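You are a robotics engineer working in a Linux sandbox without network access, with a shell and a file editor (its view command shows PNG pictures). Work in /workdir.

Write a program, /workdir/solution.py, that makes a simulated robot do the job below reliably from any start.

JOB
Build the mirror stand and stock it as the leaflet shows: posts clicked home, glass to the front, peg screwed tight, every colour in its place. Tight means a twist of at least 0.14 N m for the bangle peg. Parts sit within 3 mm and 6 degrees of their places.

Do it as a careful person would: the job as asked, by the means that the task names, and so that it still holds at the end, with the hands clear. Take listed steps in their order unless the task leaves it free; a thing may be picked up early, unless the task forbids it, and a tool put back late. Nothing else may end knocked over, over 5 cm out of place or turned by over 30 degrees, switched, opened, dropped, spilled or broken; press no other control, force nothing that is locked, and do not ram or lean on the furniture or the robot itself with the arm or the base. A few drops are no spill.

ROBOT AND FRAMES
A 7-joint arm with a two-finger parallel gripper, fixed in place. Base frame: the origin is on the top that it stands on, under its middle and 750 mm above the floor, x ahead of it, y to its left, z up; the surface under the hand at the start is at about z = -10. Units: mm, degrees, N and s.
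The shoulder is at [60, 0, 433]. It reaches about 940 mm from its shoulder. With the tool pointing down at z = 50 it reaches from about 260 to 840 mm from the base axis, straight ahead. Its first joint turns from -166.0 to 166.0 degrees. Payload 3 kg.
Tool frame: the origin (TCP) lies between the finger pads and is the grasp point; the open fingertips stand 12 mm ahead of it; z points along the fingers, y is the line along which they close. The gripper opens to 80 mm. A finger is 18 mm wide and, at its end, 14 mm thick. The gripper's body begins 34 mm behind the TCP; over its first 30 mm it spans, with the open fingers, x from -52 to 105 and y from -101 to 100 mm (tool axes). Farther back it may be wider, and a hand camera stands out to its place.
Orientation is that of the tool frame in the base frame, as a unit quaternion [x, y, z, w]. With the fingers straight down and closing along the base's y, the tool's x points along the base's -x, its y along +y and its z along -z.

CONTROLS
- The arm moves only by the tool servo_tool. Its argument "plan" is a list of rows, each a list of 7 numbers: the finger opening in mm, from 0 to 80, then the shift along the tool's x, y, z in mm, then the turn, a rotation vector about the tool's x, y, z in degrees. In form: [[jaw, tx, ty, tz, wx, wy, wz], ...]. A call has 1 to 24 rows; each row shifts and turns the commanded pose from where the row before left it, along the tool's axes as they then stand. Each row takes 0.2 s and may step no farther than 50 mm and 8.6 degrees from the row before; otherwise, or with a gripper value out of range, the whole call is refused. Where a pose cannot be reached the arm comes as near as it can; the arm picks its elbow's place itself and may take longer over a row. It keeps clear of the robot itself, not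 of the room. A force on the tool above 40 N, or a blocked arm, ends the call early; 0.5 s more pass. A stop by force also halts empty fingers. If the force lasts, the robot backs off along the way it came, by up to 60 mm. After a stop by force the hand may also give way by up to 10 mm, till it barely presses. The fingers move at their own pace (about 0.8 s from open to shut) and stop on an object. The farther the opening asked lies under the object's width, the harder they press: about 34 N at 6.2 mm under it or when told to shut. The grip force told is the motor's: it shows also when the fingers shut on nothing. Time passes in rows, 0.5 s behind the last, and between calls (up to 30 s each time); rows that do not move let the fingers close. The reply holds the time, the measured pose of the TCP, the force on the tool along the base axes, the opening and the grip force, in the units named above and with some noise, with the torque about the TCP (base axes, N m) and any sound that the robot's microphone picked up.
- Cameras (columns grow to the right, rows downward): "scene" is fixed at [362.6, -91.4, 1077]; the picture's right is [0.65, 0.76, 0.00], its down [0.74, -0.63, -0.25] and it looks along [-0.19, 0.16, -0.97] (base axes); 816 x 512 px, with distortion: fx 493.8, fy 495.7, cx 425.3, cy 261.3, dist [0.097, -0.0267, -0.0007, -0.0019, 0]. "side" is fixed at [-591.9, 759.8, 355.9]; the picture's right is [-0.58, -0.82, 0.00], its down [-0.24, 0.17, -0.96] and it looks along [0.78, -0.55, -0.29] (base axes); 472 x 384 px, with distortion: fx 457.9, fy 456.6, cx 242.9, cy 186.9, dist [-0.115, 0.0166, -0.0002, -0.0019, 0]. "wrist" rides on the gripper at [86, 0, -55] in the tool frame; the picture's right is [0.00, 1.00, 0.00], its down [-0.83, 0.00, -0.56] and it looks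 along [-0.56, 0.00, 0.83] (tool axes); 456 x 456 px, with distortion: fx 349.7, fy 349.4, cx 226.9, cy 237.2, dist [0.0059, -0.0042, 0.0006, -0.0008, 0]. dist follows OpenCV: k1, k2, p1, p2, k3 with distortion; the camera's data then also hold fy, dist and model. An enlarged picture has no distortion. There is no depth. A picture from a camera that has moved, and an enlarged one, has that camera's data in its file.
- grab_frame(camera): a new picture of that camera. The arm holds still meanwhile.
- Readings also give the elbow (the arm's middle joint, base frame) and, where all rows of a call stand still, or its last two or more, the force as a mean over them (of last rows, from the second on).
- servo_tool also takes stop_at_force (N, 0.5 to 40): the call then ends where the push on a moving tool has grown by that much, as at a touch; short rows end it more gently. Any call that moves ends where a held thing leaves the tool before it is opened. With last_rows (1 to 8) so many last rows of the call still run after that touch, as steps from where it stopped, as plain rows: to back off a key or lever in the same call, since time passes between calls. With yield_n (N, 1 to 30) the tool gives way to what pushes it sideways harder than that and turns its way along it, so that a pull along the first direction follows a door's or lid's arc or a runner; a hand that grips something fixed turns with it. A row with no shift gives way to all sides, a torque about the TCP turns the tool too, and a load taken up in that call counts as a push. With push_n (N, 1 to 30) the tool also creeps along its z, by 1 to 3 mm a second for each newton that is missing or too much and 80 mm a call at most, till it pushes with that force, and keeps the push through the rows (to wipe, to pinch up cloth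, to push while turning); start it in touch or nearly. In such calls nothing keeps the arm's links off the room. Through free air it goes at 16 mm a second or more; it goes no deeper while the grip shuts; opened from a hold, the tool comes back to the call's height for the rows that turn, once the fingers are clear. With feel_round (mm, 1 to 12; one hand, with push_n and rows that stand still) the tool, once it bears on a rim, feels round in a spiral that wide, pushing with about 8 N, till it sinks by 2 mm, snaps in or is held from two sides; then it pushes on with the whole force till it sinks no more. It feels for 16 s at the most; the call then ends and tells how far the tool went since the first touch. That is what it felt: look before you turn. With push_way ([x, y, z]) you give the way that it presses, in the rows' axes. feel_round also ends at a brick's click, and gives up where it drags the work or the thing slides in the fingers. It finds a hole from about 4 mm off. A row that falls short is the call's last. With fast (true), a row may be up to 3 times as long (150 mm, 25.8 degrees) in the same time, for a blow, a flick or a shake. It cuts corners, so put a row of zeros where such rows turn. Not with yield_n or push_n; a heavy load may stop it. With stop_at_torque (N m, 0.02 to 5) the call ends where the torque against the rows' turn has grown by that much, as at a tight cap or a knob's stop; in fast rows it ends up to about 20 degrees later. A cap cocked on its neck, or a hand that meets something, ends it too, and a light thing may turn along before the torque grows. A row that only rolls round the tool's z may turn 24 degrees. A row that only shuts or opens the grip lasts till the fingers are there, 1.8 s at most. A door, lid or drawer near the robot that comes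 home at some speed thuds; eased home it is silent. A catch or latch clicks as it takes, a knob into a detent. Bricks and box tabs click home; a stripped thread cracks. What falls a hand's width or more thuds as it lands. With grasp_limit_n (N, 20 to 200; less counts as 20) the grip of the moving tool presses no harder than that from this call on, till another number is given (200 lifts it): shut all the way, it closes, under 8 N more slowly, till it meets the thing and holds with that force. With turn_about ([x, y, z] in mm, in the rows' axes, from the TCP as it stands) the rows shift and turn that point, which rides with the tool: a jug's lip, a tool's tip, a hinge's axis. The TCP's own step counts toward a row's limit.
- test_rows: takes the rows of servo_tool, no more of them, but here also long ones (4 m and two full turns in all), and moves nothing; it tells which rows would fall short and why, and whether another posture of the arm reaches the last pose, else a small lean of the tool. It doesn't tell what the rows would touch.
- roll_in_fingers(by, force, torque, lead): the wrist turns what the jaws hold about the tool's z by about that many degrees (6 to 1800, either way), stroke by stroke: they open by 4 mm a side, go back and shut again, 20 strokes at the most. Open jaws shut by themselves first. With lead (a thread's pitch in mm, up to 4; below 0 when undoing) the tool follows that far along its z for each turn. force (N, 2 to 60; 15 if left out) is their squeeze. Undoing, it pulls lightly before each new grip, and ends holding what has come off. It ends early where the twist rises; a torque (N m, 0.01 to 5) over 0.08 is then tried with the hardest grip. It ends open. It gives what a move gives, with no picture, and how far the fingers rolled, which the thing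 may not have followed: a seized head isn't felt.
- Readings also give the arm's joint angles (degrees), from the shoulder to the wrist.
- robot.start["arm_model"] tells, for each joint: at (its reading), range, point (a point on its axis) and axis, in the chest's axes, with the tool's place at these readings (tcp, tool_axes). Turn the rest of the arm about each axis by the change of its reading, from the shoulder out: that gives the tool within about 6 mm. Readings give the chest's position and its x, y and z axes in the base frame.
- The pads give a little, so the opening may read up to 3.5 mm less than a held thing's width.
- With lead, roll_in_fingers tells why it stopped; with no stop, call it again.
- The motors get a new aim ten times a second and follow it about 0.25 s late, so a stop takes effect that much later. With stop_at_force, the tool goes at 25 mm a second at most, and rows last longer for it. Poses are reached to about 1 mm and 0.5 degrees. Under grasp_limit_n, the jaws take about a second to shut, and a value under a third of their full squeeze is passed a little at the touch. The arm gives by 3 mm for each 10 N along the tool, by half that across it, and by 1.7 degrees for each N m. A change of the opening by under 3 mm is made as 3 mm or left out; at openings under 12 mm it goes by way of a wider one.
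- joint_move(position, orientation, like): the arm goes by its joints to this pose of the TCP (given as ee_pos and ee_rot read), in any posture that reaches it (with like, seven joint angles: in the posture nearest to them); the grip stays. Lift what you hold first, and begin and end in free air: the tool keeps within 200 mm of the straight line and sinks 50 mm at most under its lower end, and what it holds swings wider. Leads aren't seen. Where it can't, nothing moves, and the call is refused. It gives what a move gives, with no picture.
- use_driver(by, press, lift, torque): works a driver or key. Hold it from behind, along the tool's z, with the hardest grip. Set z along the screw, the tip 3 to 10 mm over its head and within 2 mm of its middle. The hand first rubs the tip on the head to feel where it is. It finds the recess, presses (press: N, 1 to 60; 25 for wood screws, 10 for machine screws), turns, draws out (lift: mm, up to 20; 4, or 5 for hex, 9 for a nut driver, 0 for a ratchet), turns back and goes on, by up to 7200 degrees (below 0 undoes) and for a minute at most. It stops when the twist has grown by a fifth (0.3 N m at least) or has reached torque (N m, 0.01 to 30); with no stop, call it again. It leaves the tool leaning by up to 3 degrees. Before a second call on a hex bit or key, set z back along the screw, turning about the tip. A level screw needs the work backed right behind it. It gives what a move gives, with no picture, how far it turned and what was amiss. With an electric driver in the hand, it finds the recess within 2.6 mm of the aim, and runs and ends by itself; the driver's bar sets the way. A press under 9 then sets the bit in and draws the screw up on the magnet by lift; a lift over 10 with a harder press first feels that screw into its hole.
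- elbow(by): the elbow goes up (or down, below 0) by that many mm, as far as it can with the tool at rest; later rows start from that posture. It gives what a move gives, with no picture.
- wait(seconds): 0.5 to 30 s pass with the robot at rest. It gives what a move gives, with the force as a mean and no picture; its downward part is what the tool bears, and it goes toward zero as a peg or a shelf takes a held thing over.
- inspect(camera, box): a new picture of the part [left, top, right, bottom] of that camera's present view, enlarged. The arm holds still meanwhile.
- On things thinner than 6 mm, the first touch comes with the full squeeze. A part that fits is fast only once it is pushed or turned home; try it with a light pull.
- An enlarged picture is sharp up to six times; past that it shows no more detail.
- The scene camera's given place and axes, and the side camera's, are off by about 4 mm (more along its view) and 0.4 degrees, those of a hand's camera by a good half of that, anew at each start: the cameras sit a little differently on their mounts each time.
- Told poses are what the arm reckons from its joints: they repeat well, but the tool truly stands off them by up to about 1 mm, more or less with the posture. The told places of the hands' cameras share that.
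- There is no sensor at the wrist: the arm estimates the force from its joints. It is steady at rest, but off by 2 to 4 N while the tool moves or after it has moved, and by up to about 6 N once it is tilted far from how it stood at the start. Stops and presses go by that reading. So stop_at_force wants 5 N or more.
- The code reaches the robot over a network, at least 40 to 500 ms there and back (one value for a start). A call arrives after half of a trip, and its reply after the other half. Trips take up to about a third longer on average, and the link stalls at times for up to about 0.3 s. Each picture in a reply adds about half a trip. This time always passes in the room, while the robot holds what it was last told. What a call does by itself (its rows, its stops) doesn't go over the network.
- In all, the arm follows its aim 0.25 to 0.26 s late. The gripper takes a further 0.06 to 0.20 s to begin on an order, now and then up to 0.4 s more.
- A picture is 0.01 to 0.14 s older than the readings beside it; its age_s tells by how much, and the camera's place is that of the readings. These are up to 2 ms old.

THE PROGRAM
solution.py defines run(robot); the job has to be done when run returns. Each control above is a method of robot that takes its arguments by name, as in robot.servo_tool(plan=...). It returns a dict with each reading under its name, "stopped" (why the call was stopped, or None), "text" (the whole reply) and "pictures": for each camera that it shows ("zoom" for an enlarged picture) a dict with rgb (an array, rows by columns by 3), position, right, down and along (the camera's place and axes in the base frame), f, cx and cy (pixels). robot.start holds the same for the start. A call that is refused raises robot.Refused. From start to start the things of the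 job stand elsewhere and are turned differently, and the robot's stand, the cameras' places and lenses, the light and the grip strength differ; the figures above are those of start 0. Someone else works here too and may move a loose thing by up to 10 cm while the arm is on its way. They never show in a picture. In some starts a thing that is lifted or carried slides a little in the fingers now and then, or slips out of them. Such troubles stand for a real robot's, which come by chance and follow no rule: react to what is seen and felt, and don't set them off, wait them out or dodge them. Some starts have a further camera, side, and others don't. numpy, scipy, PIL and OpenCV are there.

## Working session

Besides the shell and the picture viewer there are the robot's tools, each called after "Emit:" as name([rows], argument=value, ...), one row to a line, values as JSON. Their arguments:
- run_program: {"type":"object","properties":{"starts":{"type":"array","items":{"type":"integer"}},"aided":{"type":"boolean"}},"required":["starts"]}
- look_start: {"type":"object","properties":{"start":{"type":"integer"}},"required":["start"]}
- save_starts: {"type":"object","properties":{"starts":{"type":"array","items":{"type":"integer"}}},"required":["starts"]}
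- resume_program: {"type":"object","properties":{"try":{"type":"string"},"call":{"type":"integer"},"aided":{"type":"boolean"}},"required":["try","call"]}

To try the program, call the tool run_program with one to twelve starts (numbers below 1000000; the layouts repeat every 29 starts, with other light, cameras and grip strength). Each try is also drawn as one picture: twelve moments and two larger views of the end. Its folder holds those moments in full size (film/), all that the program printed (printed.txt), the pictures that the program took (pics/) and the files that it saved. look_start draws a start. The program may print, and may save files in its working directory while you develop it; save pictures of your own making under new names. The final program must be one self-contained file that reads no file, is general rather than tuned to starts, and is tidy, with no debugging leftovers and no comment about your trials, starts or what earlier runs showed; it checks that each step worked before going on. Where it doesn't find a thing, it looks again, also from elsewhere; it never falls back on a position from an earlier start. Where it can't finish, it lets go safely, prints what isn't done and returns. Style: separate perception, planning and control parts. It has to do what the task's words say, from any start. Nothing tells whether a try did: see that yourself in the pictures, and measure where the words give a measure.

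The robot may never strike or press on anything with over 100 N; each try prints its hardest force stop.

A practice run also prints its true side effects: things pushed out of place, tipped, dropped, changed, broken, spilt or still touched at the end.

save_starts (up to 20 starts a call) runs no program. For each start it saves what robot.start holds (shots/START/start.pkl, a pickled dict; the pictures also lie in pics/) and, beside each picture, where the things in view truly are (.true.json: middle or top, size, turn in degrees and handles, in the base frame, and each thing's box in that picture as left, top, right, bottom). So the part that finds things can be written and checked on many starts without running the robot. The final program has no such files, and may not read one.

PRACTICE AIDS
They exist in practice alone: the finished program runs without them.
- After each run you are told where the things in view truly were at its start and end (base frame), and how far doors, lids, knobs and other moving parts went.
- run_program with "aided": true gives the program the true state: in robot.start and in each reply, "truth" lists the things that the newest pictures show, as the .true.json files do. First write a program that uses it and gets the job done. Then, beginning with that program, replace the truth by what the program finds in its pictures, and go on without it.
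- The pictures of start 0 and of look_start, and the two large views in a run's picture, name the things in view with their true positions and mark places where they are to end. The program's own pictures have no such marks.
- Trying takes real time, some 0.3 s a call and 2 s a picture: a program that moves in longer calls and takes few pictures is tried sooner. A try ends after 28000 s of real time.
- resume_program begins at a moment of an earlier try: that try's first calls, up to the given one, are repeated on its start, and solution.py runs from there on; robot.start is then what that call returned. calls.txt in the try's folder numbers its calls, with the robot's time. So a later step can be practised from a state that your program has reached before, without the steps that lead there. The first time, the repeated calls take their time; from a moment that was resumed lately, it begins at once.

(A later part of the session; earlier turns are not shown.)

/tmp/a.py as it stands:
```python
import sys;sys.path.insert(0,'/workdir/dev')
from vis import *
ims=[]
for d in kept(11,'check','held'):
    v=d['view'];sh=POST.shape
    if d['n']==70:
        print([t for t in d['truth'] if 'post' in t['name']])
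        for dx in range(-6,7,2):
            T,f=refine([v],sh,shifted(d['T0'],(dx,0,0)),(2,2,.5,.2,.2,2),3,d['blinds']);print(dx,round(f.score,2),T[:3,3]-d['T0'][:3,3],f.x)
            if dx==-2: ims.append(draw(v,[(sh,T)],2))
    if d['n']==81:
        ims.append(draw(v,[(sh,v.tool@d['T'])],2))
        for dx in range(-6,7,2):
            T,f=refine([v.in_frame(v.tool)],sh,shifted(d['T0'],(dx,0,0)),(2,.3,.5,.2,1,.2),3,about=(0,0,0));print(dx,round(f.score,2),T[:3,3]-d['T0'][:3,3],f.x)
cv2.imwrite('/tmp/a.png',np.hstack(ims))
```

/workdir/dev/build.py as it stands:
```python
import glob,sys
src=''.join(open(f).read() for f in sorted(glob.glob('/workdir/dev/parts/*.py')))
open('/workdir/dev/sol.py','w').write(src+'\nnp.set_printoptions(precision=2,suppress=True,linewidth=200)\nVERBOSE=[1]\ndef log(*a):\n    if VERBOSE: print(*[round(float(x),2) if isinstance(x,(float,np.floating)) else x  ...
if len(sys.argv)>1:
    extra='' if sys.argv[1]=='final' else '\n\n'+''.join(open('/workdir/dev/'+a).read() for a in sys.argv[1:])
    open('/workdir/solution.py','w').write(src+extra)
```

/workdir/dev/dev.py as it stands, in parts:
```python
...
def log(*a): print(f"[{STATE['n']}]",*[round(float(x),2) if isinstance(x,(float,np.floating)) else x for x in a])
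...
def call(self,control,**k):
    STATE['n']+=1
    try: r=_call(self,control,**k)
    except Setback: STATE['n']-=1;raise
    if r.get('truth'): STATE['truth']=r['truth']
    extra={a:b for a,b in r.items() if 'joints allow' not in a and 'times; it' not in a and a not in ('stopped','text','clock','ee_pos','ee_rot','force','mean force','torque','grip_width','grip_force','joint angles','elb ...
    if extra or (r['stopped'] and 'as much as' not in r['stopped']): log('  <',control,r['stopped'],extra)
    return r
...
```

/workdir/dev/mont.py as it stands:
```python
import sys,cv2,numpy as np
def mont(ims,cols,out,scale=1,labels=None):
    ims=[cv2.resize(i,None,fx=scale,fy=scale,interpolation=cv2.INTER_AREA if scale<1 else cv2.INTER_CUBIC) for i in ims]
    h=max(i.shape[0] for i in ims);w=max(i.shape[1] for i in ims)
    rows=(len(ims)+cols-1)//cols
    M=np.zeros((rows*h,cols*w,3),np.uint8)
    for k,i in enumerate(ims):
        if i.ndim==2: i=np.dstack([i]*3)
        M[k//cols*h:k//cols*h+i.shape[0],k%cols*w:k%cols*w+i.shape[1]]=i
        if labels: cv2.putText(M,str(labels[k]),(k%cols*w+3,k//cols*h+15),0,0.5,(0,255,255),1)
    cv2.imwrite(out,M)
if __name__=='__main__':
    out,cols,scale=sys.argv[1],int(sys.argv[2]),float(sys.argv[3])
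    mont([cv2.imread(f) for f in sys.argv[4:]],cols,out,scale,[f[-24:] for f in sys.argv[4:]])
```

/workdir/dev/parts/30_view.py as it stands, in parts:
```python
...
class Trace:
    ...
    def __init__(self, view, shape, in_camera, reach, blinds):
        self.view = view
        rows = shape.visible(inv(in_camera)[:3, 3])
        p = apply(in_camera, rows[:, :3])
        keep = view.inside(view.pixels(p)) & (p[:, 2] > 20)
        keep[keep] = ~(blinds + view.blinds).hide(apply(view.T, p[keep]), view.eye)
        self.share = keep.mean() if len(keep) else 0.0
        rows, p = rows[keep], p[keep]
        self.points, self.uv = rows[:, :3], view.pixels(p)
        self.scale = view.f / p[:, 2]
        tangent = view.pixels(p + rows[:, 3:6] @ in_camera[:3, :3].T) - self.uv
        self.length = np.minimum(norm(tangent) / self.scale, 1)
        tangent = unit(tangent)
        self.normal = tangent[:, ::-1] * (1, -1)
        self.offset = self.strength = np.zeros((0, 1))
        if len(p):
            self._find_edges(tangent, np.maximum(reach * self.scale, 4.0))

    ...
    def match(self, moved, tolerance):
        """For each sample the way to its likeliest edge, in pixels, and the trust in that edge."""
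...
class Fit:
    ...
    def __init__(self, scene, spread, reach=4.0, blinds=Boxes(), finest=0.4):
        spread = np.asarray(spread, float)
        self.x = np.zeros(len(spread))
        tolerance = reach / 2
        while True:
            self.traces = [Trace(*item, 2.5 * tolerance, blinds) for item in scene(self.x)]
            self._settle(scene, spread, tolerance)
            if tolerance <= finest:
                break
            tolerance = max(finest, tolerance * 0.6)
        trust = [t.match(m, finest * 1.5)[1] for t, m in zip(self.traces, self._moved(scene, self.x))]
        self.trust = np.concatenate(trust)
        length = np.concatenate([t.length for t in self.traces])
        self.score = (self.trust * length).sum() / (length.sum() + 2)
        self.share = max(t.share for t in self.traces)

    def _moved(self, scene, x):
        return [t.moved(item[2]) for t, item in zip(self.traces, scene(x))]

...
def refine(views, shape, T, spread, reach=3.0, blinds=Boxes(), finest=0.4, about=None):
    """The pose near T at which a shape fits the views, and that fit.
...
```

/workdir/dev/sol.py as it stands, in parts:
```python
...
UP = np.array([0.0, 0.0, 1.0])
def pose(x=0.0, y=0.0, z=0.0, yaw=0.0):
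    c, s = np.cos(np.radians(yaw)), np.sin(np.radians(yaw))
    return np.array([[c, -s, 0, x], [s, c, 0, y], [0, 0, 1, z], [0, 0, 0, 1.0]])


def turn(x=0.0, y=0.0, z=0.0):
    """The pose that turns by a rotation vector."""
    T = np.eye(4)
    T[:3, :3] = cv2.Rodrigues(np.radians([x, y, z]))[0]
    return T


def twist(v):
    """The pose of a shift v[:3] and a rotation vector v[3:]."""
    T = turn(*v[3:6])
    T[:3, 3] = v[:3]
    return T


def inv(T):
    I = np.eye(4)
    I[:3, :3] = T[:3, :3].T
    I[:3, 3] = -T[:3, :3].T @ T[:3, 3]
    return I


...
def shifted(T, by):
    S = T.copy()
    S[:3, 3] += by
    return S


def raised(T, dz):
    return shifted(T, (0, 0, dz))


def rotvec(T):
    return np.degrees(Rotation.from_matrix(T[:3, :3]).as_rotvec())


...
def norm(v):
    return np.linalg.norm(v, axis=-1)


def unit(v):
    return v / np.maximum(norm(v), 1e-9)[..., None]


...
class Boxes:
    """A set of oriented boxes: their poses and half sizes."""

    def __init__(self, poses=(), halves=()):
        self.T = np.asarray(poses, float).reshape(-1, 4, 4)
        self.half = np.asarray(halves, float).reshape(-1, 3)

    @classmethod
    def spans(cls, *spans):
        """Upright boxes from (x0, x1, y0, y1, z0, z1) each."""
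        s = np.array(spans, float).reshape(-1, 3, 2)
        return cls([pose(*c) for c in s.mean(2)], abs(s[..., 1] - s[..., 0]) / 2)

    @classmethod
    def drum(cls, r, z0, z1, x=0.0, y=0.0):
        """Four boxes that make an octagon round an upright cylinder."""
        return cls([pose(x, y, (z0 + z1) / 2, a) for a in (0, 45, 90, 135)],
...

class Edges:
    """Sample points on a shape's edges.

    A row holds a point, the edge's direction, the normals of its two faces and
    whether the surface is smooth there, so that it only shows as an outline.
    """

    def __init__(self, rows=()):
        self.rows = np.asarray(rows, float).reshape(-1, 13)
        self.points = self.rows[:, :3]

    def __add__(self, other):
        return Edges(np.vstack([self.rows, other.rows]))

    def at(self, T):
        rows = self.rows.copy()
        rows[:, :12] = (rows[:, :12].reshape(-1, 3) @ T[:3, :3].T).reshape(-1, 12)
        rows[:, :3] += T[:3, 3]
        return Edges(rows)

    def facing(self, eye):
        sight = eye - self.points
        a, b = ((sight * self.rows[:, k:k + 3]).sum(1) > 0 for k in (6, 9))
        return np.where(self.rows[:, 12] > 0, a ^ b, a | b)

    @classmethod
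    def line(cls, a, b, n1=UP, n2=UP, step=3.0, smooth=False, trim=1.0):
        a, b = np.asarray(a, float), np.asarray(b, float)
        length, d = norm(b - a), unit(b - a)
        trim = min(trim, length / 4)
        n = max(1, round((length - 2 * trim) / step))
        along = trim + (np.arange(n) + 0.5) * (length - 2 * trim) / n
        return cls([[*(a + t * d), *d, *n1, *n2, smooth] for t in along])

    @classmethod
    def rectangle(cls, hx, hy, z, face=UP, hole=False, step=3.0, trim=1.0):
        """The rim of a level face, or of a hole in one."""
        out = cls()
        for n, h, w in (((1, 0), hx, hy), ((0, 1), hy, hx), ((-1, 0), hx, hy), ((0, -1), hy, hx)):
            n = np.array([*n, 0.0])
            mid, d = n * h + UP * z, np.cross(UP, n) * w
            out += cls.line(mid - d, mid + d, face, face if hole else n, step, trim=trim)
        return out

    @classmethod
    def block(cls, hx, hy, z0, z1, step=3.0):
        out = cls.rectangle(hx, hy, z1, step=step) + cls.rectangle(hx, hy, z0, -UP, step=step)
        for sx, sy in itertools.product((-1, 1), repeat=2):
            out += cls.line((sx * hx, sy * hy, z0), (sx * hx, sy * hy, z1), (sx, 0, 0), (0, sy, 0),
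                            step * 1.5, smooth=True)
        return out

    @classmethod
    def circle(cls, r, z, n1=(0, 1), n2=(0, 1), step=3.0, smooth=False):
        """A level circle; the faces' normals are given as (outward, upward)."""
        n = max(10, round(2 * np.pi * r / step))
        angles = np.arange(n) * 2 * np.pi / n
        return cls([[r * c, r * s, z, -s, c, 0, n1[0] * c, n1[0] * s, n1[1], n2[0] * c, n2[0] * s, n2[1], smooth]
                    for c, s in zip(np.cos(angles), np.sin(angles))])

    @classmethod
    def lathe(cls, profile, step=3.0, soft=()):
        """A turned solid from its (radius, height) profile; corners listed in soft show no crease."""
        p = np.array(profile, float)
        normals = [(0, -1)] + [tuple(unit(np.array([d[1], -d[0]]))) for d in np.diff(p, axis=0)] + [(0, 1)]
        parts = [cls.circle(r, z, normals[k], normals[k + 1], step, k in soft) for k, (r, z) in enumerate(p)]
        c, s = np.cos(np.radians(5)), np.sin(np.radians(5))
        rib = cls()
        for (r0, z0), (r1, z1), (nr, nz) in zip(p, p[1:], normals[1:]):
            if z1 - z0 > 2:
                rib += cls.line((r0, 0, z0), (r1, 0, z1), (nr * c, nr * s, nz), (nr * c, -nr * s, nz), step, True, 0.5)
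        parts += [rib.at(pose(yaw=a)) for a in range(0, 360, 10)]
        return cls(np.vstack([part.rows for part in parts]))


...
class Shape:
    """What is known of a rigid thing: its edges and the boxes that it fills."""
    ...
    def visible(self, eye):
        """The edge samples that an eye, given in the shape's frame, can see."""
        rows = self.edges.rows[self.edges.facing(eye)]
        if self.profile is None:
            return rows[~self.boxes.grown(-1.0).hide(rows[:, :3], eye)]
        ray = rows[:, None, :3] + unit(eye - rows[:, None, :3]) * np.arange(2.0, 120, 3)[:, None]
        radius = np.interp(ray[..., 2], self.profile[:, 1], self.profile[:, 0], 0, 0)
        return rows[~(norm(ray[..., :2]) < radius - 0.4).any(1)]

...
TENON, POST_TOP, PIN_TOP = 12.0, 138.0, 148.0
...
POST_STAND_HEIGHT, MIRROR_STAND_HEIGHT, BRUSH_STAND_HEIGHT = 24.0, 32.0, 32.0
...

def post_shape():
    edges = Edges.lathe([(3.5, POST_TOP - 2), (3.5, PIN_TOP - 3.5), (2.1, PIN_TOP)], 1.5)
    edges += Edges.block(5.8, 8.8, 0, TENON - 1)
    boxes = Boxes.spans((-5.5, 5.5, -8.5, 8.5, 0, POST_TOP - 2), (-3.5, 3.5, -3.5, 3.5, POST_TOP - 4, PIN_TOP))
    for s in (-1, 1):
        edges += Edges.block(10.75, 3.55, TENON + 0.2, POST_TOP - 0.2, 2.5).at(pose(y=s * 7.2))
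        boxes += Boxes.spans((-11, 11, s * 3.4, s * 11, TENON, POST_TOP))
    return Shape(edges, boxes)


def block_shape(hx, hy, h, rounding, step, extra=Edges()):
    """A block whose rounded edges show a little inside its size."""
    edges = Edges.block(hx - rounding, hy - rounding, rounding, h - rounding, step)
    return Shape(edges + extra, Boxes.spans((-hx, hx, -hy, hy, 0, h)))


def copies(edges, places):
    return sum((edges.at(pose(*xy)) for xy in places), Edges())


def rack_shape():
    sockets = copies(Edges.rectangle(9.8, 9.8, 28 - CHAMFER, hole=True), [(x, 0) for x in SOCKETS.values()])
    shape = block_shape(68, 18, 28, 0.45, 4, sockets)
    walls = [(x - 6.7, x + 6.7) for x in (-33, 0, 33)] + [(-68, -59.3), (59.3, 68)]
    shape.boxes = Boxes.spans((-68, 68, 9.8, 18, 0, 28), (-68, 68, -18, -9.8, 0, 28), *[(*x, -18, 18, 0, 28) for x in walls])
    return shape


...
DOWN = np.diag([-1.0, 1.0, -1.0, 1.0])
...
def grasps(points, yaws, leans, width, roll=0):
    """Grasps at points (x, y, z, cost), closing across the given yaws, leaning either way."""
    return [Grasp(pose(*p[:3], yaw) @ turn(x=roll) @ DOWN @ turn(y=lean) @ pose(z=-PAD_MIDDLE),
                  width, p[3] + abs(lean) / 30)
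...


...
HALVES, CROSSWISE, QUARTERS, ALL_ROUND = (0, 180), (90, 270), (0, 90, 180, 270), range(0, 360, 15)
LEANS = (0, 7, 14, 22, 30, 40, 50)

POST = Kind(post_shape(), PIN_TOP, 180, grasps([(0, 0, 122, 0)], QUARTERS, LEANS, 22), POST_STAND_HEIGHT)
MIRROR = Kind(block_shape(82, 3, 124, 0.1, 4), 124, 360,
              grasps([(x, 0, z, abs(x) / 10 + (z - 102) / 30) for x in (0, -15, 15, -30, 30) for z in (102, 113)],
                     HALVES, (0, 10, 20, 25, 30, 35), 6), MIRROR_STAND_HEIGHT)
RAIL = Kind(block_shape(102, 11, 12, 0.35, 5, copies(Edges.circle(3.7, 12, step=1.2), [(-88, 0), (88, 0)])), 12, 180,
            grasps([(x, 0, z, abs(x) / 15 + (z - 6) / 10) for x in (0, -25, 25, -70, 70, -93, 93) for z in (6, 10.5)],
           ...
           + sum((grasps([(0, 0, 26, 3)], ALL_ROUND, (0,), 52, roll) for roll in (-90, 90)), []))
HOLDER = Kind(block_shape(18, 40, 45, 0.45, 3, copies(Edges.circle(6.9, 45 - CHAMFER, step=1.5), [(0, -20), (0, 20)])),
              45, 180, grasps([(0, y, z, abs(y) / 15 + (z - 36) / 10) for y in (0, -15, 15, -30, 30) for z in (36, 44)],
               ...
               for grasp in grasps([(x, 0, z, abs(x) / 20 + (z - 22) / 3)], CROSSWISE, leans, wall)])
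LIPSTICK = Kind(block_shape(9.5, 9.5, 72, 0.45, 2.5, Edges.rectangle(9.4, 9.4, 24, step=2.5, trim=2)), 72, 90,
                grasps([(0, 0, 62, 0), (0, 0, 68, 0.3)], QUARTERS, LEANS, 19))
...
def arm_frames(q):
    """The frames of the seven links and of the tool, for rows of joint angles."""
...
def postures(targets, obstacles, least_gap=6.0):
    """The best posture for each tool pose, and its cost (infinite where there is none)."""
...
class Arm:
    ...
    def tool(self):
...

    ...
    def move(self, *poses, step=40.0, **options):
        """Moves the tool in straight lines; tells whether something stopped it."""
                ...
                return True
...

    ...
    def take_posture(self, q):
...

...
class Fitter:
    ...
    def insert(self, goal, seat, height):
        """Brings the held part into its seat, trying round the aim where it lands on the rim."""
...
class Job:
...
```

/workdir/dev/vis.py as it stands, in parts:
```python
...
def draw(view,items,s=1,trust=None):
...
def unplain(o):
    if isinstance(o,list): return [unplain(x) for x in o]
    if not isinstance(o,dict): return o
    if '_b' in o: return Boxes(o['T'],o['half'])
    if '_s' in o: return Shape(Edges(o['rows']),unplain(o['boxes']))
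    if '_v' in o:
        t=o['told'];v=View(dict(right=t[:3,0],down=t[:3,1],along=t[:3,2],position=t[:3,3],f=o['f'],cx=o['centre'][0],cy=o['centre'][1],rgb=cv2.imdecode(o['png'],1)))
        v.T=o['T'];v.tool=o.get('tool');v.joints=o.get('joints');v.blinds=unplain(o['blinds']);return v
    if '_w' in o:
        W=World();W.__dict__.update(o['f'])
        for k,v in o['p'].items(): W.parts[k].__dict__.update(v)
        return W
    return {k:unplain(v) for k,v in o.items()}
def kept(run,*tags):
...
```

View /tmp/a.png

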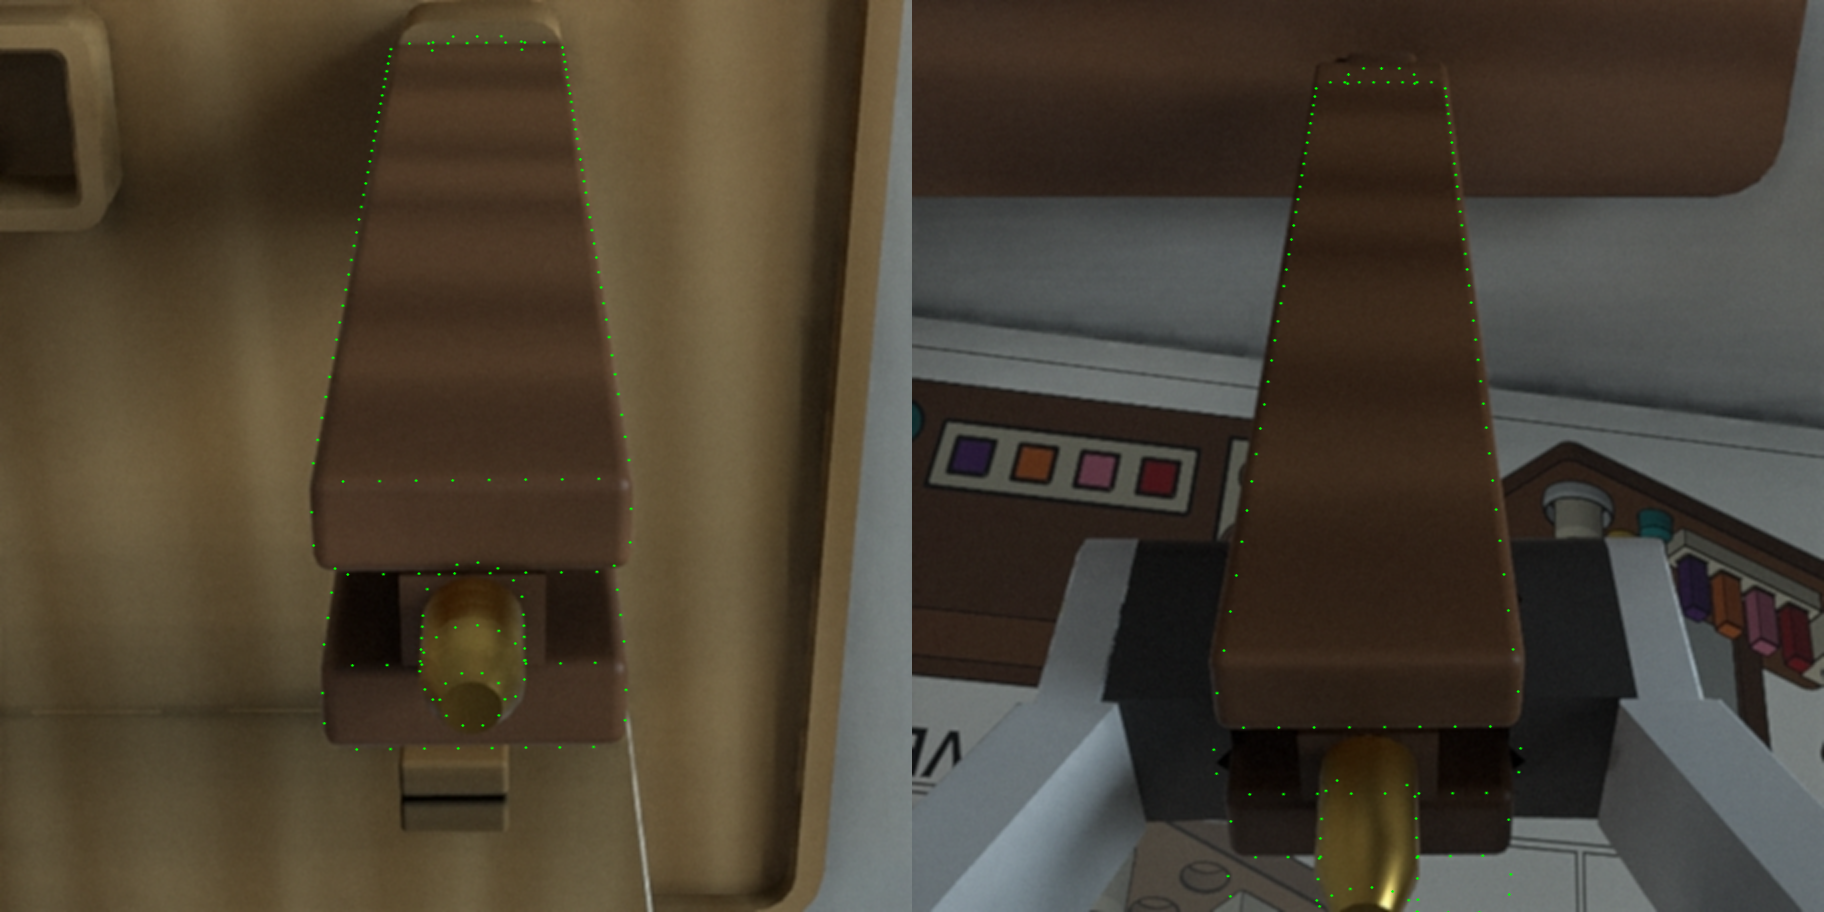

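```bash
cd /workdir && python3 - <<'E'
import re
def sub(path,a,b,n=1):
    s=open(path).read();assert a in s,(path,a);open(path,'w').write(s.replace(a,b) if n==0 else s.replace(a,b,n))
open('/workdir/dev/ed.py','w').write('''def sub(path,a,b,n=1):
    import glob
    if '/' not in path: path=glob.glob(f'/workdir/dev/parts/{path}*')[0]
    s=open(path).read();assert a in s,(path,a);open(path,'w').write(s.replace(a,b) if n==0 else s.replace(a,b,n))
def between(path,a,b,new):
    import glob
    if '/' not in path: path=glob.glob(f'/workdir/dev/parts/{path}*')[0]
    s=open(path).read();i=s.index(a);j=len(s) if b is None else s.index(b,i+1);open(path,'w').write(s[:i]+new+s[j:])
''')
import sys;sys.path.insert(0,'dev')
from ed import *
between('10','class Edges:','    @classmethod\n    def lathe','''class Edges:
    """Sample points on a shape's edges.

    A row holds a point, the edge's direction, the normals of its two faces, whether it
    only shows as an outline, and the radius to which it is rounded.
    """

    def __init__(self, rows=()):
        self.rows = np.asarray(rows, float).reshape(-1, 14)
        self.points = self.rows[:, :3]

    def __add__(self, other):
        return Edges(np.vstack([self.rows, other.rows]))

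    def at(self, T):
        rows = self.rows.copy()
        rows[:, :12] = (rows[:, :12].reshape(-1, 3) @ T[:3, :3].T).reshape(-1, 12)
        rows[:, :3] += T[:3, 3]
        return Edges(rows)

    def rounded(self, radius):
        return Edges(np.column_stack([self.rows[:, :13], np.full(len(self.rows), radius)]))

    def facing(self, eye):
        """The rows of the edges that face an eye, with each point where its rounding makes it show."""
        a, b = (((eye - self.points) * self.rows[:, k:k + 3]).sum(1) > 0 for k in (6, 9))
        shown = np.where(self.rows[:, 12] > 0, a ^ b, a | b)
        rows = self.rows[shown]
        outward = rows[:, 6:9] + rows[:, 9:12]
        grazed = unit(np.cross(rows[:, 3:6], eye - rows[:, :3]))
        grazed *= np.sign((grazed * outward).sum(1, keepdims=True))
        normal = np.where((a ^ b)[shown, None], grazed, unit(outward))
        rows[:, :3] += rows[:, 13:] * (normal - 2 * outward / (outward ** 2).sum(1, keepdims=True))
        return rows

    @classmethod
    def line(cls, a, b, n1=UP, n2=UP, step=3.0, smooth=False, trim=1.0):
        a, b = np.asarray(a, float), np.asarray(b, float)
        length, d = norm(b - a), unit(b - a)
        trim = min(trim, length / 4)
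        n = max(1, round((length - 2 * trim) / step))
        along = trim + (np.arange(n) + 0.5) * (length - 2 * trim) / n
        return cls([[*(a + t * d), *d, *n1, *n2, smooth, 0] for t in along])

    @classmethod
    def rectangle(cls, hx, hy, z, face=UP, hole=False, step=3.0, trim=1.0):
        """The rim of a level face, or of a hole in one."""
        out = cls()
        for n, h, w in (((1, 0), hx, hy), ((0, 1), hy, hx), ((-1, 0), hx, hy), ((0, -1), hy, hx)):
            n = np.array([*n, 0.0])
            mid, d = n * h + UP * z, np.cross(UP, n) * w
            out += cls.line(mid - d, mid + d, face, face if hole else n, step, trim=trim)
        return out

    @classmethod
    def block(cls, hx, hy, z0, z1, step=3.0):
        out = cls.rectangle(hx, hy, z1, step=step) + cls.rectangle(hx, hy, z0, -UP, step=step)
        for sx, sy in itertools.product((-1, 1), repeat=2):
            out += cls.line((sx * hx, sy * hy, z0), (sx * hx, sy * hy, z1), (sx, 0, 0), (0, sy, 0),
                            step * 1.5, smooth=True)
        return out

    @classmethod
    def circle(cls, r, z, n1=(0, 1), n2=(0, 1), step=3.0, smooth=False):
        """A level circle; the faces' normals are given as (outward, upward)."""
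        n = max(10, round(2 * np.pi * r / step))
        angles = np.arange(n) * 2 * np.pi / n
        return cls([[r * c, r * s, z, -s, c, 0, n1[0] * c, n1[0] * s, n1[1], n2[0] * c, n2[0] * s, n2[1], smooth, 0]
                    for c, s in zip(np.cos(angles), np.sin(angles))])

''')
sub('20','rows = self.edges.rows[self.edges.facing(eye)]','rows = self.edges.facing(eye)')
between('20','def post_shape','def copies','''def post_shape():
    edges = Edges.lathe([(3.5, POST_TOP - 2), (3.5, PIN_TOP - 3.5), (2.0, PIN_TOP)], 1.5, soft=(1,))
    edges += Edges.block(6, 9, 0, TENON - 1).rounded(0.8)
    boxes = Boxes.spans((-5.5, 5.5, -8.5, 8.5, 0, POST_TOP - 2), (-3.5, 3.5, -3.5, 3.5, POST_TOP - 4, PIN_TOP))
    for s in (-1, 1):
        edges += Edges.block(11, 3.8, TENON, POST_TOP - 0.3, 2.5).rounded(1.0).at(pose(y=s * 7.2))
        boxes += Boxes.spans((-11, 11, s * 3.4, s * 11, TENON, POST_TOP))
    return Shape(edges, boxes)


def block_shape(hx, hy, h, rounding, step, extra=Edges()):
    return Shape(Edges.block(hx, hy, 0, h, step).rounded(rounding) + extra, Boxes.spans((-hx, hx, -hy, hy, 0, h)))


''')
sub('20','block_shape(68, 18, 28, 0.45','block_shape(68, 18, 28, 1.5')
sub('20','block_shape(82, 3, 124, 0.1','block_shape(82, 3, 124, 0.5')
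sub('20','block_shape(102, 11, 12, 0.35','block_shape(102, 11, 12, 1.2')
sub('20','block_shape(18, 40, 45, 0.45','block_shape(18, 40, 45, 1.5')
sub('20','block_shape(9.5, 9.5, 72, 0.45','block_shape(9.5, 9.5, 72, 1.5')
sub('20','grasps([(0, 0, 122, 0)], QUARTERS, LEANS, 22), POST_STAND_HEIGHT)','grasps([(0, 0, 122, 0)], HALVES, LEANS, 22)\n            + grasps([(0, 0, 122, 3)], CROSSWISE, LEANS, 22), POST_STAND_HEIGHT)')
sub('30','''        self.normal = tangent[:, ::-1] * (1, -1)
''','''        self.normal = tangent[:, ::-1] * (1, -1)
        self.weight = self.length / np.sqrt(1 + (tangent @ tangent.T) ** 8 @ self.length / 6)  # rare directions count more
''')
between('30','        trust = [t.match(m, finest * 1.5)','        self.share = max','''        trust = [t.match(m, finest)[1] for t, m in zip(self.traces, self._moved(scene, self.x))]
        self.trust, weight = np.concatenate(trust), np.concatenate([t.weight for t in self.traces])
        self.score = self.trust @ weight / (weight.sum() + 1)
''')
sub('/workdir/dev/vis.py',"Edges(o['rows'])","Edges(np.pad(o['rows'],((0,0),(0,14-o['rows'].shape[1]))))")
E
python3 dev/build.py; sed -i 's/,3,d\[.blinds.\])/,3,d["blinds"],.3)/; s/,3,about=(0,0,0))/,3,finest=.3,about=(0,0,0))/' /tmp/a.py; python3 /tmp/a.py
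```

```text
[{'name': 'grooved post', 'centre': [244.0, 404.0, 77.0], 'size': [22.0, 22.0, 148.0], 'yaw': -90.0, 'tilt': 0, 'foot_top_z': [3.0, 151.0]}, {'name': 'grooved post', 'centre': [380.0, -83.0, 81.0], 'size': [22.0, 22.0, 148.0], 'yaw': -87.0, 'tilt': 0, 'foot_top_z': [7.0, 155.0]}]
-6 0.7 [-2.16  1.26 -0.85] [ 3.56  1.14 -0.85  0.06 -0.16  0.86]
-4 0.7 [-2.16  1.28 -0.9 ] [ 1.62  1.14 -0.9   0.08 -0.13  0.91]
-2 0.71 [-2.13  1.26 -1.02] [-0.3   1.12 -1.02  0.08 -0.1   0.84]
0 0.49 [0.31 0.88 0.57] [ 0.5   0.99  0.57 -0.06  0.11  0.73]
2 0.48 [3.11 1.17 0.54] [1.33 1.11 0.54 0.03 0.13 0.5 ]
4 0.46 [3.43 1.05 0.32] [-0.45  1.02  0.32  0.02  0.07  0.56]
6 0.45 [3.72 0.96 0.14] [-2.26  0.95  0.14  0.01  0.01  0.76]
-6 0.39 [-3.55  0.45 -0.21] [ 0.45  0.04 -0.51 -0.19  0.92  0.  ]
-4 0.4 [-3.3   0.42 -0.52] [-0.88  0.02 -0.74 -0.18  0.73  0.  ]
-2 0.66 [-0.63 -0.01  0.55] [ 2.23 -0.29  0.66 -0.13 -0.4  -0.01]
0 0.66 [ 1.93 -0.49  0.4 ] [ 1.17 -0.24  0.32  0.11  0.35  0.01]
2 0.65 [ 1.99 -0.52  0.3 ] [-0.66 -0.25  0.24  0.12  0.3   0.01]
4 0.7 [ 4.99  0.01 -0.03] [-1.41 -0.23 -0.2  -0.11  1.1  -0.04]
6 0.68 [3.73 0.08 0.93] [-0.02 -0.17  1.1  -0.11 -1.04 -0.03]
```

```bash
cd /workdir && cat > dev/shapefit.py <<'E'
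from vis import *
def shapefit(make,p0,steps,items,rounds=3,finest=.2,out=None):
    "items: [views,T,spread,blinds]"
    p=dict(p0)
    def ev(p,upd=False):
        sh=make(**p);r=[refine(v,sh,T,sp,1.6,b,finest) for v,T,sp,b in items]
        if upd:
            for T,f in r: print(' ',round(f.score,2),f.x)
            if out: mont([draw(it[0][0],[(sh,T)],1.4) for it,(T,f) in zip(items,r)][:6],3,out)
        return np.mean([f.score for _,f in r])
    best=ev(p);print('start',round(best,3))
    for k in range(rounds):
        for n,s in steps.items():
            for sg in (1,-1):
                moved=False
                while True:
                    q=dict(p);q[n]=round(p[n]+sg*s/2**k,3);e=ev(q)
                    if e>best+1e-4: best,p,moved=e,q,True
                    else: break
                if moved: break
        print(round(best,3),p)
    ev(p,True);return p
E
cat > /tmp/a.py <<'E'
import sys;sys.path.insert(0,'/workdir/dev')
from shapefit import *
def make(hx,hy,g,top,r,pr,pt,pc,ptr,sh):
    edges = Edges.lathe([(pr, top - 2), (pr, pt - pc), (ptr, pt)], 1.5, soft=(1,))
    edges += Edges.block(6, 9, 0, TENON - 1).rounded(0.8)
    boxes = Boxes.spans((-5.5, 5.5, -8.5, 8.5, 0, top - 2), (-3.5, 3.5, -3.5, 3.5, top - 4, pt))
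    for s in (-1, 1):
        edges += Edges.block(hx, (hy-g)/2, sh, top, 2.5).rounded(r).at(pose(y=s * (hy+g)/2))
        boxes += Boxes.spans((-11, 11, s * 3.4, s * 11, TENON, top))
    return Shape(edges, boxes)
items=[]
for d in kept(11,'check','held'):
    v=d['view']
    if d['n']==49: items.append(([v],shifted(d['T0'],(-1.7,1.1,0)),(1,1,.05,.2,.2,2),d['blinds']))
    if d['n']==70: items.append(([v],shifted(d['T0'],(-2.2,1.2,0)),(1,1,.05,.2,.2,2),d['blinds']))
    if d['n']==68: items.append(([v],d['T0'],(.3,.3,.05,.3,.3,.5),d['blinds']))
    if d['n']==58: items.append(([v],v.tool@d['T'],(1,1,.5,.5,.5,.5),Boxes()))
    if d['n']==81: items.append(([v],v.tool@shifted(d['T0'],(5,0,0))@turn(x=0),(2,2,.5,1,1,1),Boxes()))
shapefit(make,dict(hx=11,hy=11,g=3.4,top=137.7,r=1.,pr=3.5,pt=148,pc=3.5,ptr=2.,sh=12),dict(top=.6,pt=.6,g=.2,r=.4,pr=.2,pc=.6,ptr=.2,sh=.6,hx=.2,hy=.2),items,out='/tmp/a.png')
E
time python3 /tmp/a.py
```

```text
start 0.613
0.661 {'hx': 11.2, 'hy': 10.8, 'g': 3.6, 'top': 138.3, 'r': 1.0, 'pr': 3.5, 'pt': 148, 'pc': 2.9, 'ptr': 2.0, 'sh': 12}
0.673 {'hx': 11.2, 'hy': 10.8, 'g': 3.5, 'top': 138.6, 'r': 1.0, 'pr': 3.5, 'pt': 148, 'pc': 2.9, 'ptr': 2.0, 'sh': 11.4}
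0.681 {'hx': 11.2, 'hy': 10.8, 'g': 3.55, 'top': 138.45, 'r': 1.0, 'pr': 3.6, 'pt': 148, 'pc': 2.9, 'ptr': 2.0, 'sh': 11.4}
  0.73 [ 0.11 -0.17 -0.    0.03  0.1   0.49]
  0.75 [-0.05  0.41 -0.66 -0.06 -0.01  0.12]
  0.67 [ 0.67  0.43  0.01 -0.38  0.02  0.12]
  0.55 [-0.4   0.04 -0.    0.16 -0.1  -0.69]
  0.71 [ 2.13 -0.12 -0.91  0.22  0.98  0.14]
real	0m8.481s
user	0m8.554s
sys	0m0.105s
```

View /tmp/a.png

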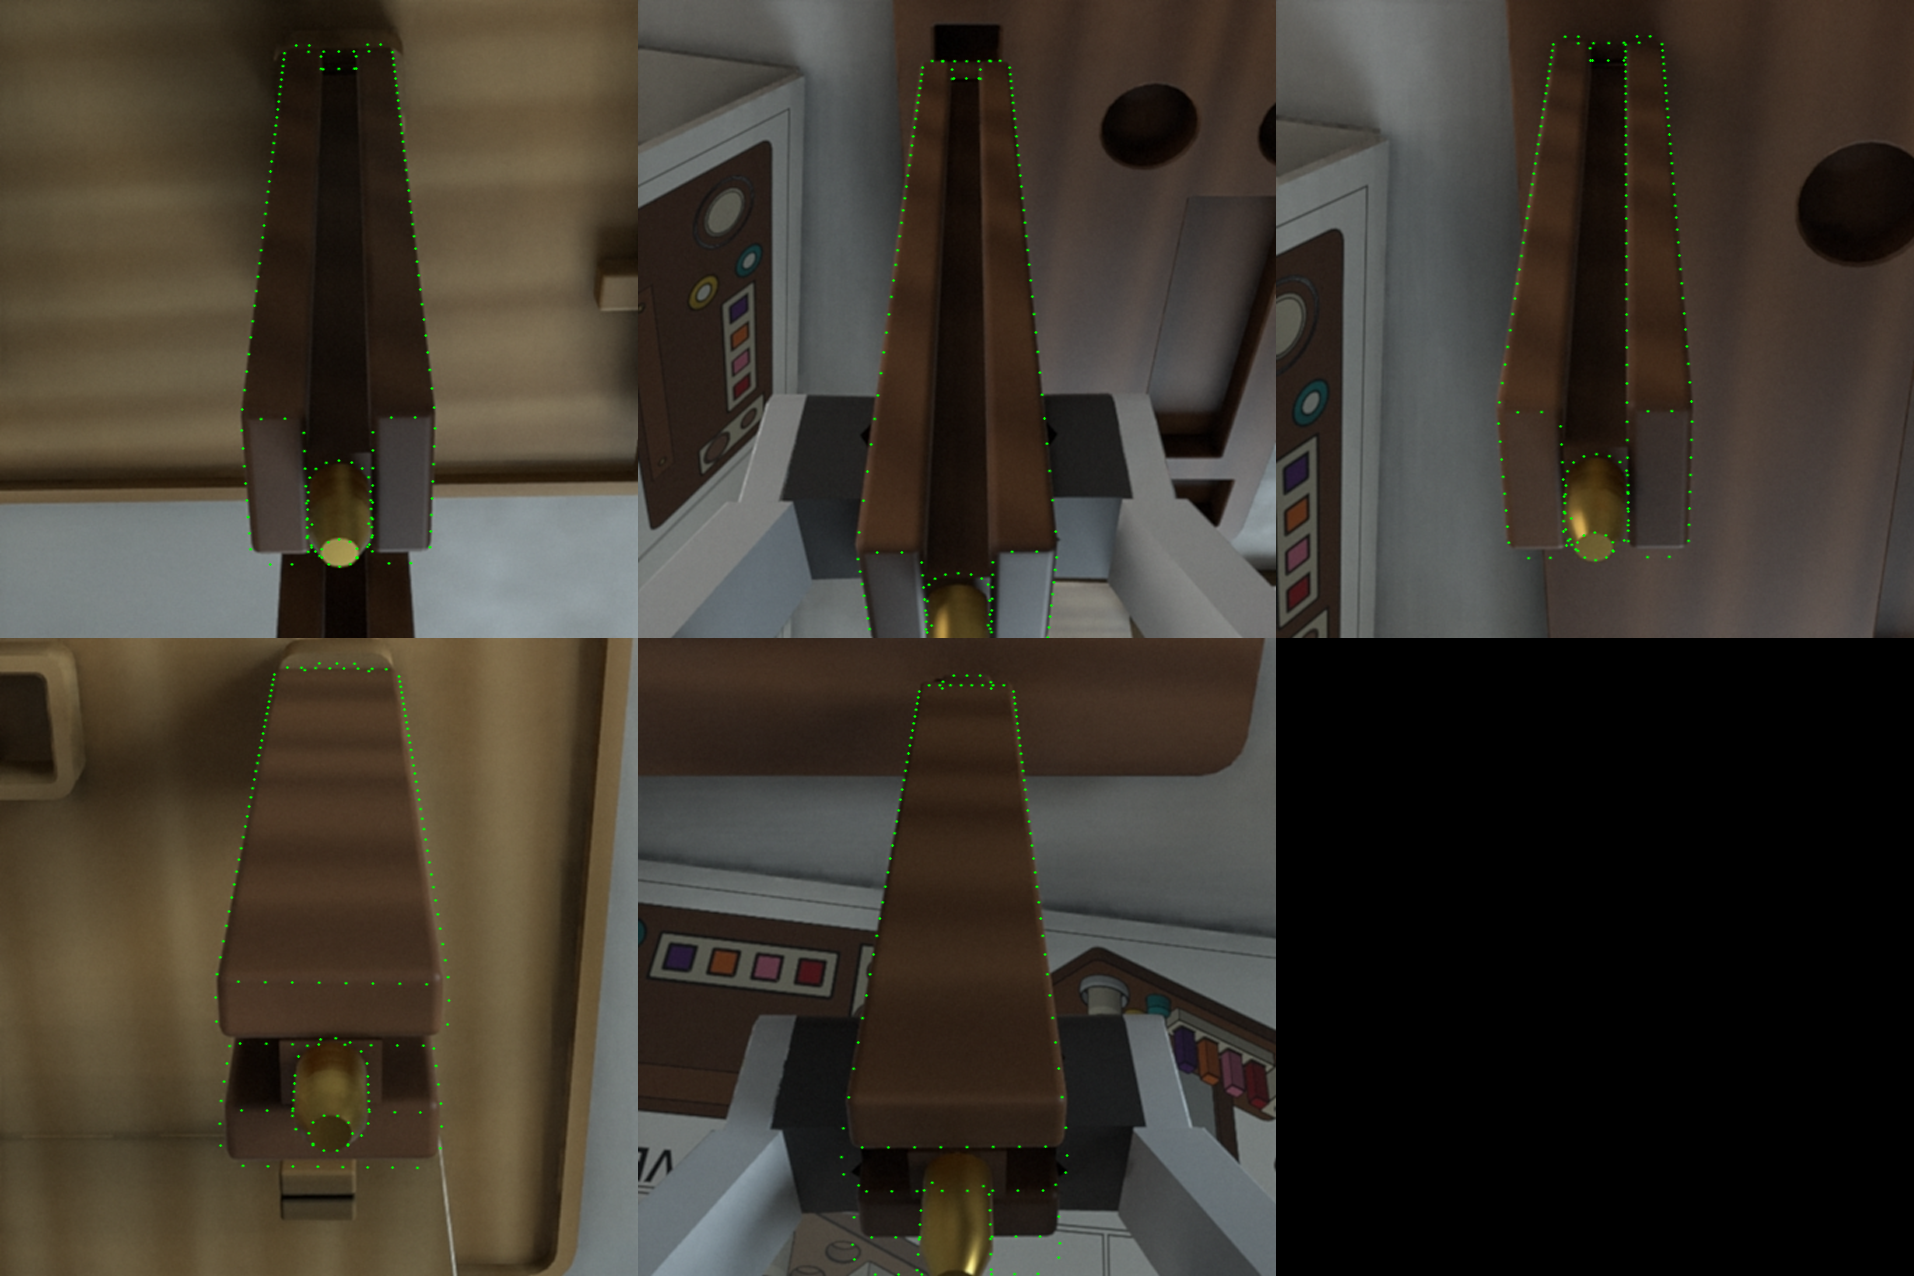

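```bash
cd /workdir && sed -i 's/hx=11,hy=11,g=3.4,top=137.7/hx=10.8,hy=10.9,g=3.4,top=136.4/' /tmp/a.py && sed -i 's/(pr, top - 2)/(pr, 136)/' /tmp/a.py && python3 /tmp/a.py
```

```text
start 0.685
0.739 {'hx': 10.8, 'hy': 10.9, 'g': 3.6, 'top': 137.0, 'r': 2.2, 'pr': 3.1, 'pt': 147.4, 'pc': 3.5, 'ptr': 2.0, 'sh': 10.8}
0.743 {'hx': 10.8, 'hy': 10.9, 'g': 3.6, 'top': 137.0, 'r': 2.2, 'pr': 3.1, 'pt': 147.7, 'pc': 3.5, 'ptr': 2.1, 'sh': 10.8}
0.748 {'hx': 10.8, 'hy': 10.95, 'g': 3.6, 'top': 137.0, 'r': 2.2, 'pr': 3.15, 'pt': 147.7, 'pc': 3.5, 'ptr': 2.1, 'sh': 10.8}
  0.78 [-0.03  0.14  0.   -0.    0.16  1.13]
  0.75 [-0.11  0.56  0.5  -0.46 -0.12  0.16]
  0.75 [ 0.59  0.84  0.02 -0.36  0.21  0.17]
  0.72 [-0.08 -0.35 -0.01  0.09  0.07  0.39]
  0.74 [-1.19 -0.32  0.06 -0.07 -1.1  -0.35]
```

View /tmp/a.png

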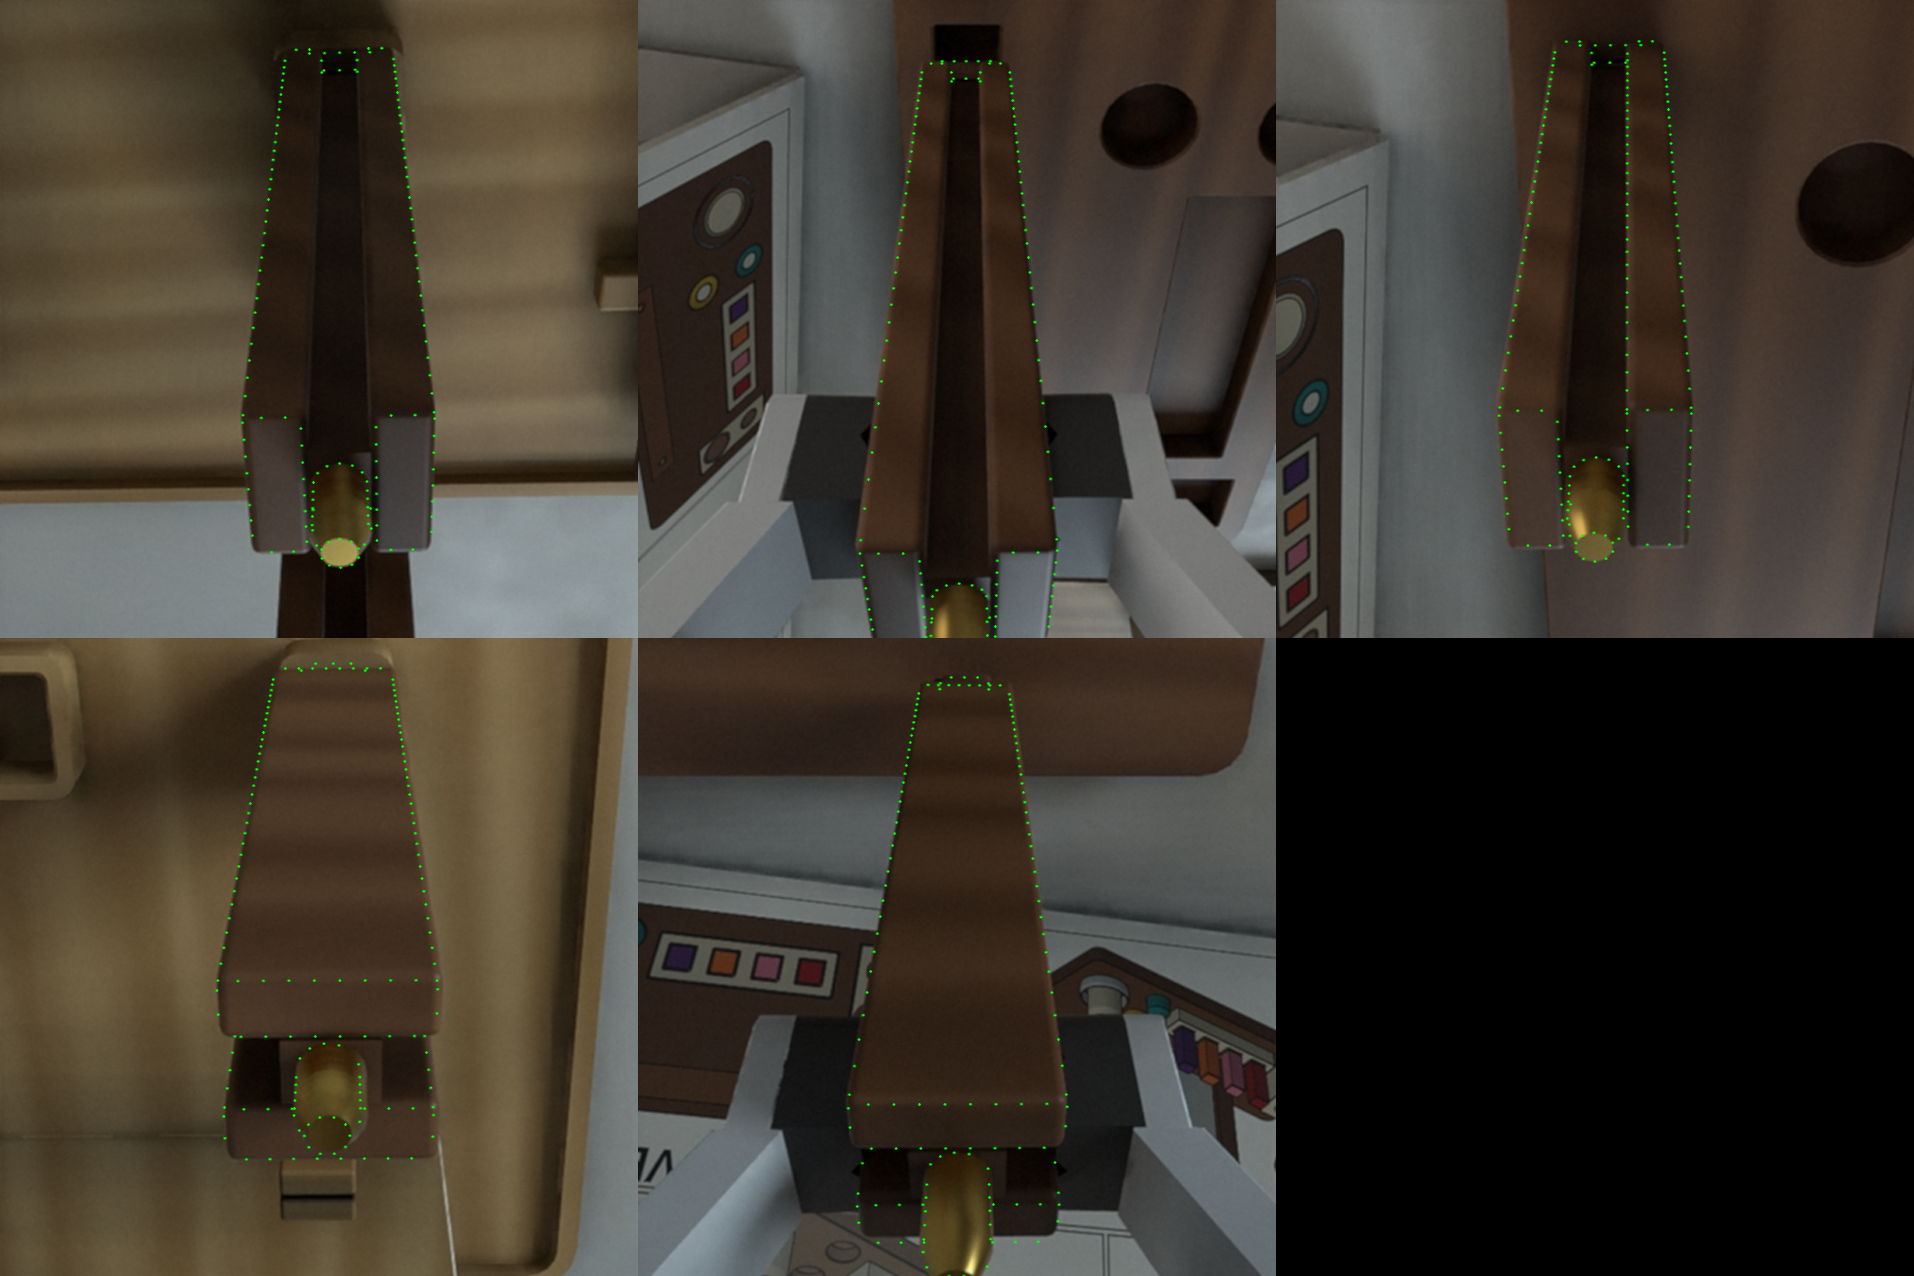

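```bash
cd /workdir && python3 - <<'E'
import sys;sys.path.insert(0,'dev')
from ed import *
sub('20','Edges.block(11, 3.8, TENON, POST_TOP - 0.3, 2.5).rounded(1.0).at(pose(y=s * 7.2))','Edges.block(10.8, 3.7, TENON - 0.6, POST_TOP - 1.3, 2.5).rounded(1.7).at(pose(y=s * 7.25))')
sub('20','(3.5, POST_TOP - 2), (3.5, PIN_TOP - 3.5), (2.0, PIN_TOP)','(3.35, POST_TOP - 2), (3.35, PIN_TOP - 3.5), (2.05, PIN_TOP - 0.2)')
E
cat > dev/x3.py <<'E'
def run(robot):
    job=Job(robot);arm=job.arm
    for place,yaw in (((370,95,200),0),((380,-83,200),90),((330,130,170),40)):
        T=pose(*place,yaw)@DOWN
        q,c=postures([T],Boxes());arm.take_posture(q[0]);C=arm_frames(q[0])[0,7]
        def show(tag): log(tag,arm.tool[:3,3]-C[:3,3],rotvec(arm.tool@inv(C)),arm.force,arm.reading['torque'])
        show('posture')
        def go(tag,rows,**k):
            nonlocal C
            arm.call('servo_tool',plan=[[80,*r] for r in rows],**k)
            for r in rows: C=C@twist(r)
            show(tag)
        Z=[0]*6
        go('still',[Z]*3)
        go('d20',[[0,0,20,0,0,0]])
        go('d3',[[0,0,3,0,0,0]])
        go('d3',[[0,0,3,0,0,0]],stop_at_force=10)
        go('still',[Z]*5)
        go('d1',[[0,0,1,0,0,0]])
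        go('d8x1',[[0,0,1,0,0,0]]*8,stop_at_force=10)
        go('d8x1',[[0,0,1,0,0,0]]*8,stop_at_force=10)
        go('x.5',[[.5,0,1,0,0,0]])
        go('y.5',[[0,.5,1,0,0,0]])
        go('w.3',[[0,0,1,.3,.3,.3]])
        go('still',[Z]*10)
        go('u8',[[0,0,-8,0,0,0]])
        go('d2',[[0,0,2,0,0,0]])
        go('d2',[[0,0,2,0,0,0]])
        go('d2',[[0,0,2,0,0,0]])
    arm.move(raised(arm.tool,100))
    for k in (dict(by=60,lead=1.25,force=10),dict(by=200,lead=1.25,force=10,torque=.16)):
        try:
            r=arm.call('roll_in_fingers',**k);print(r['text'])
        except Setback as e: print(e)
E
echo '{}' > dev/cfg.json; python3 dev/build.py x3.py dev.py
```

```text
(no output)
```

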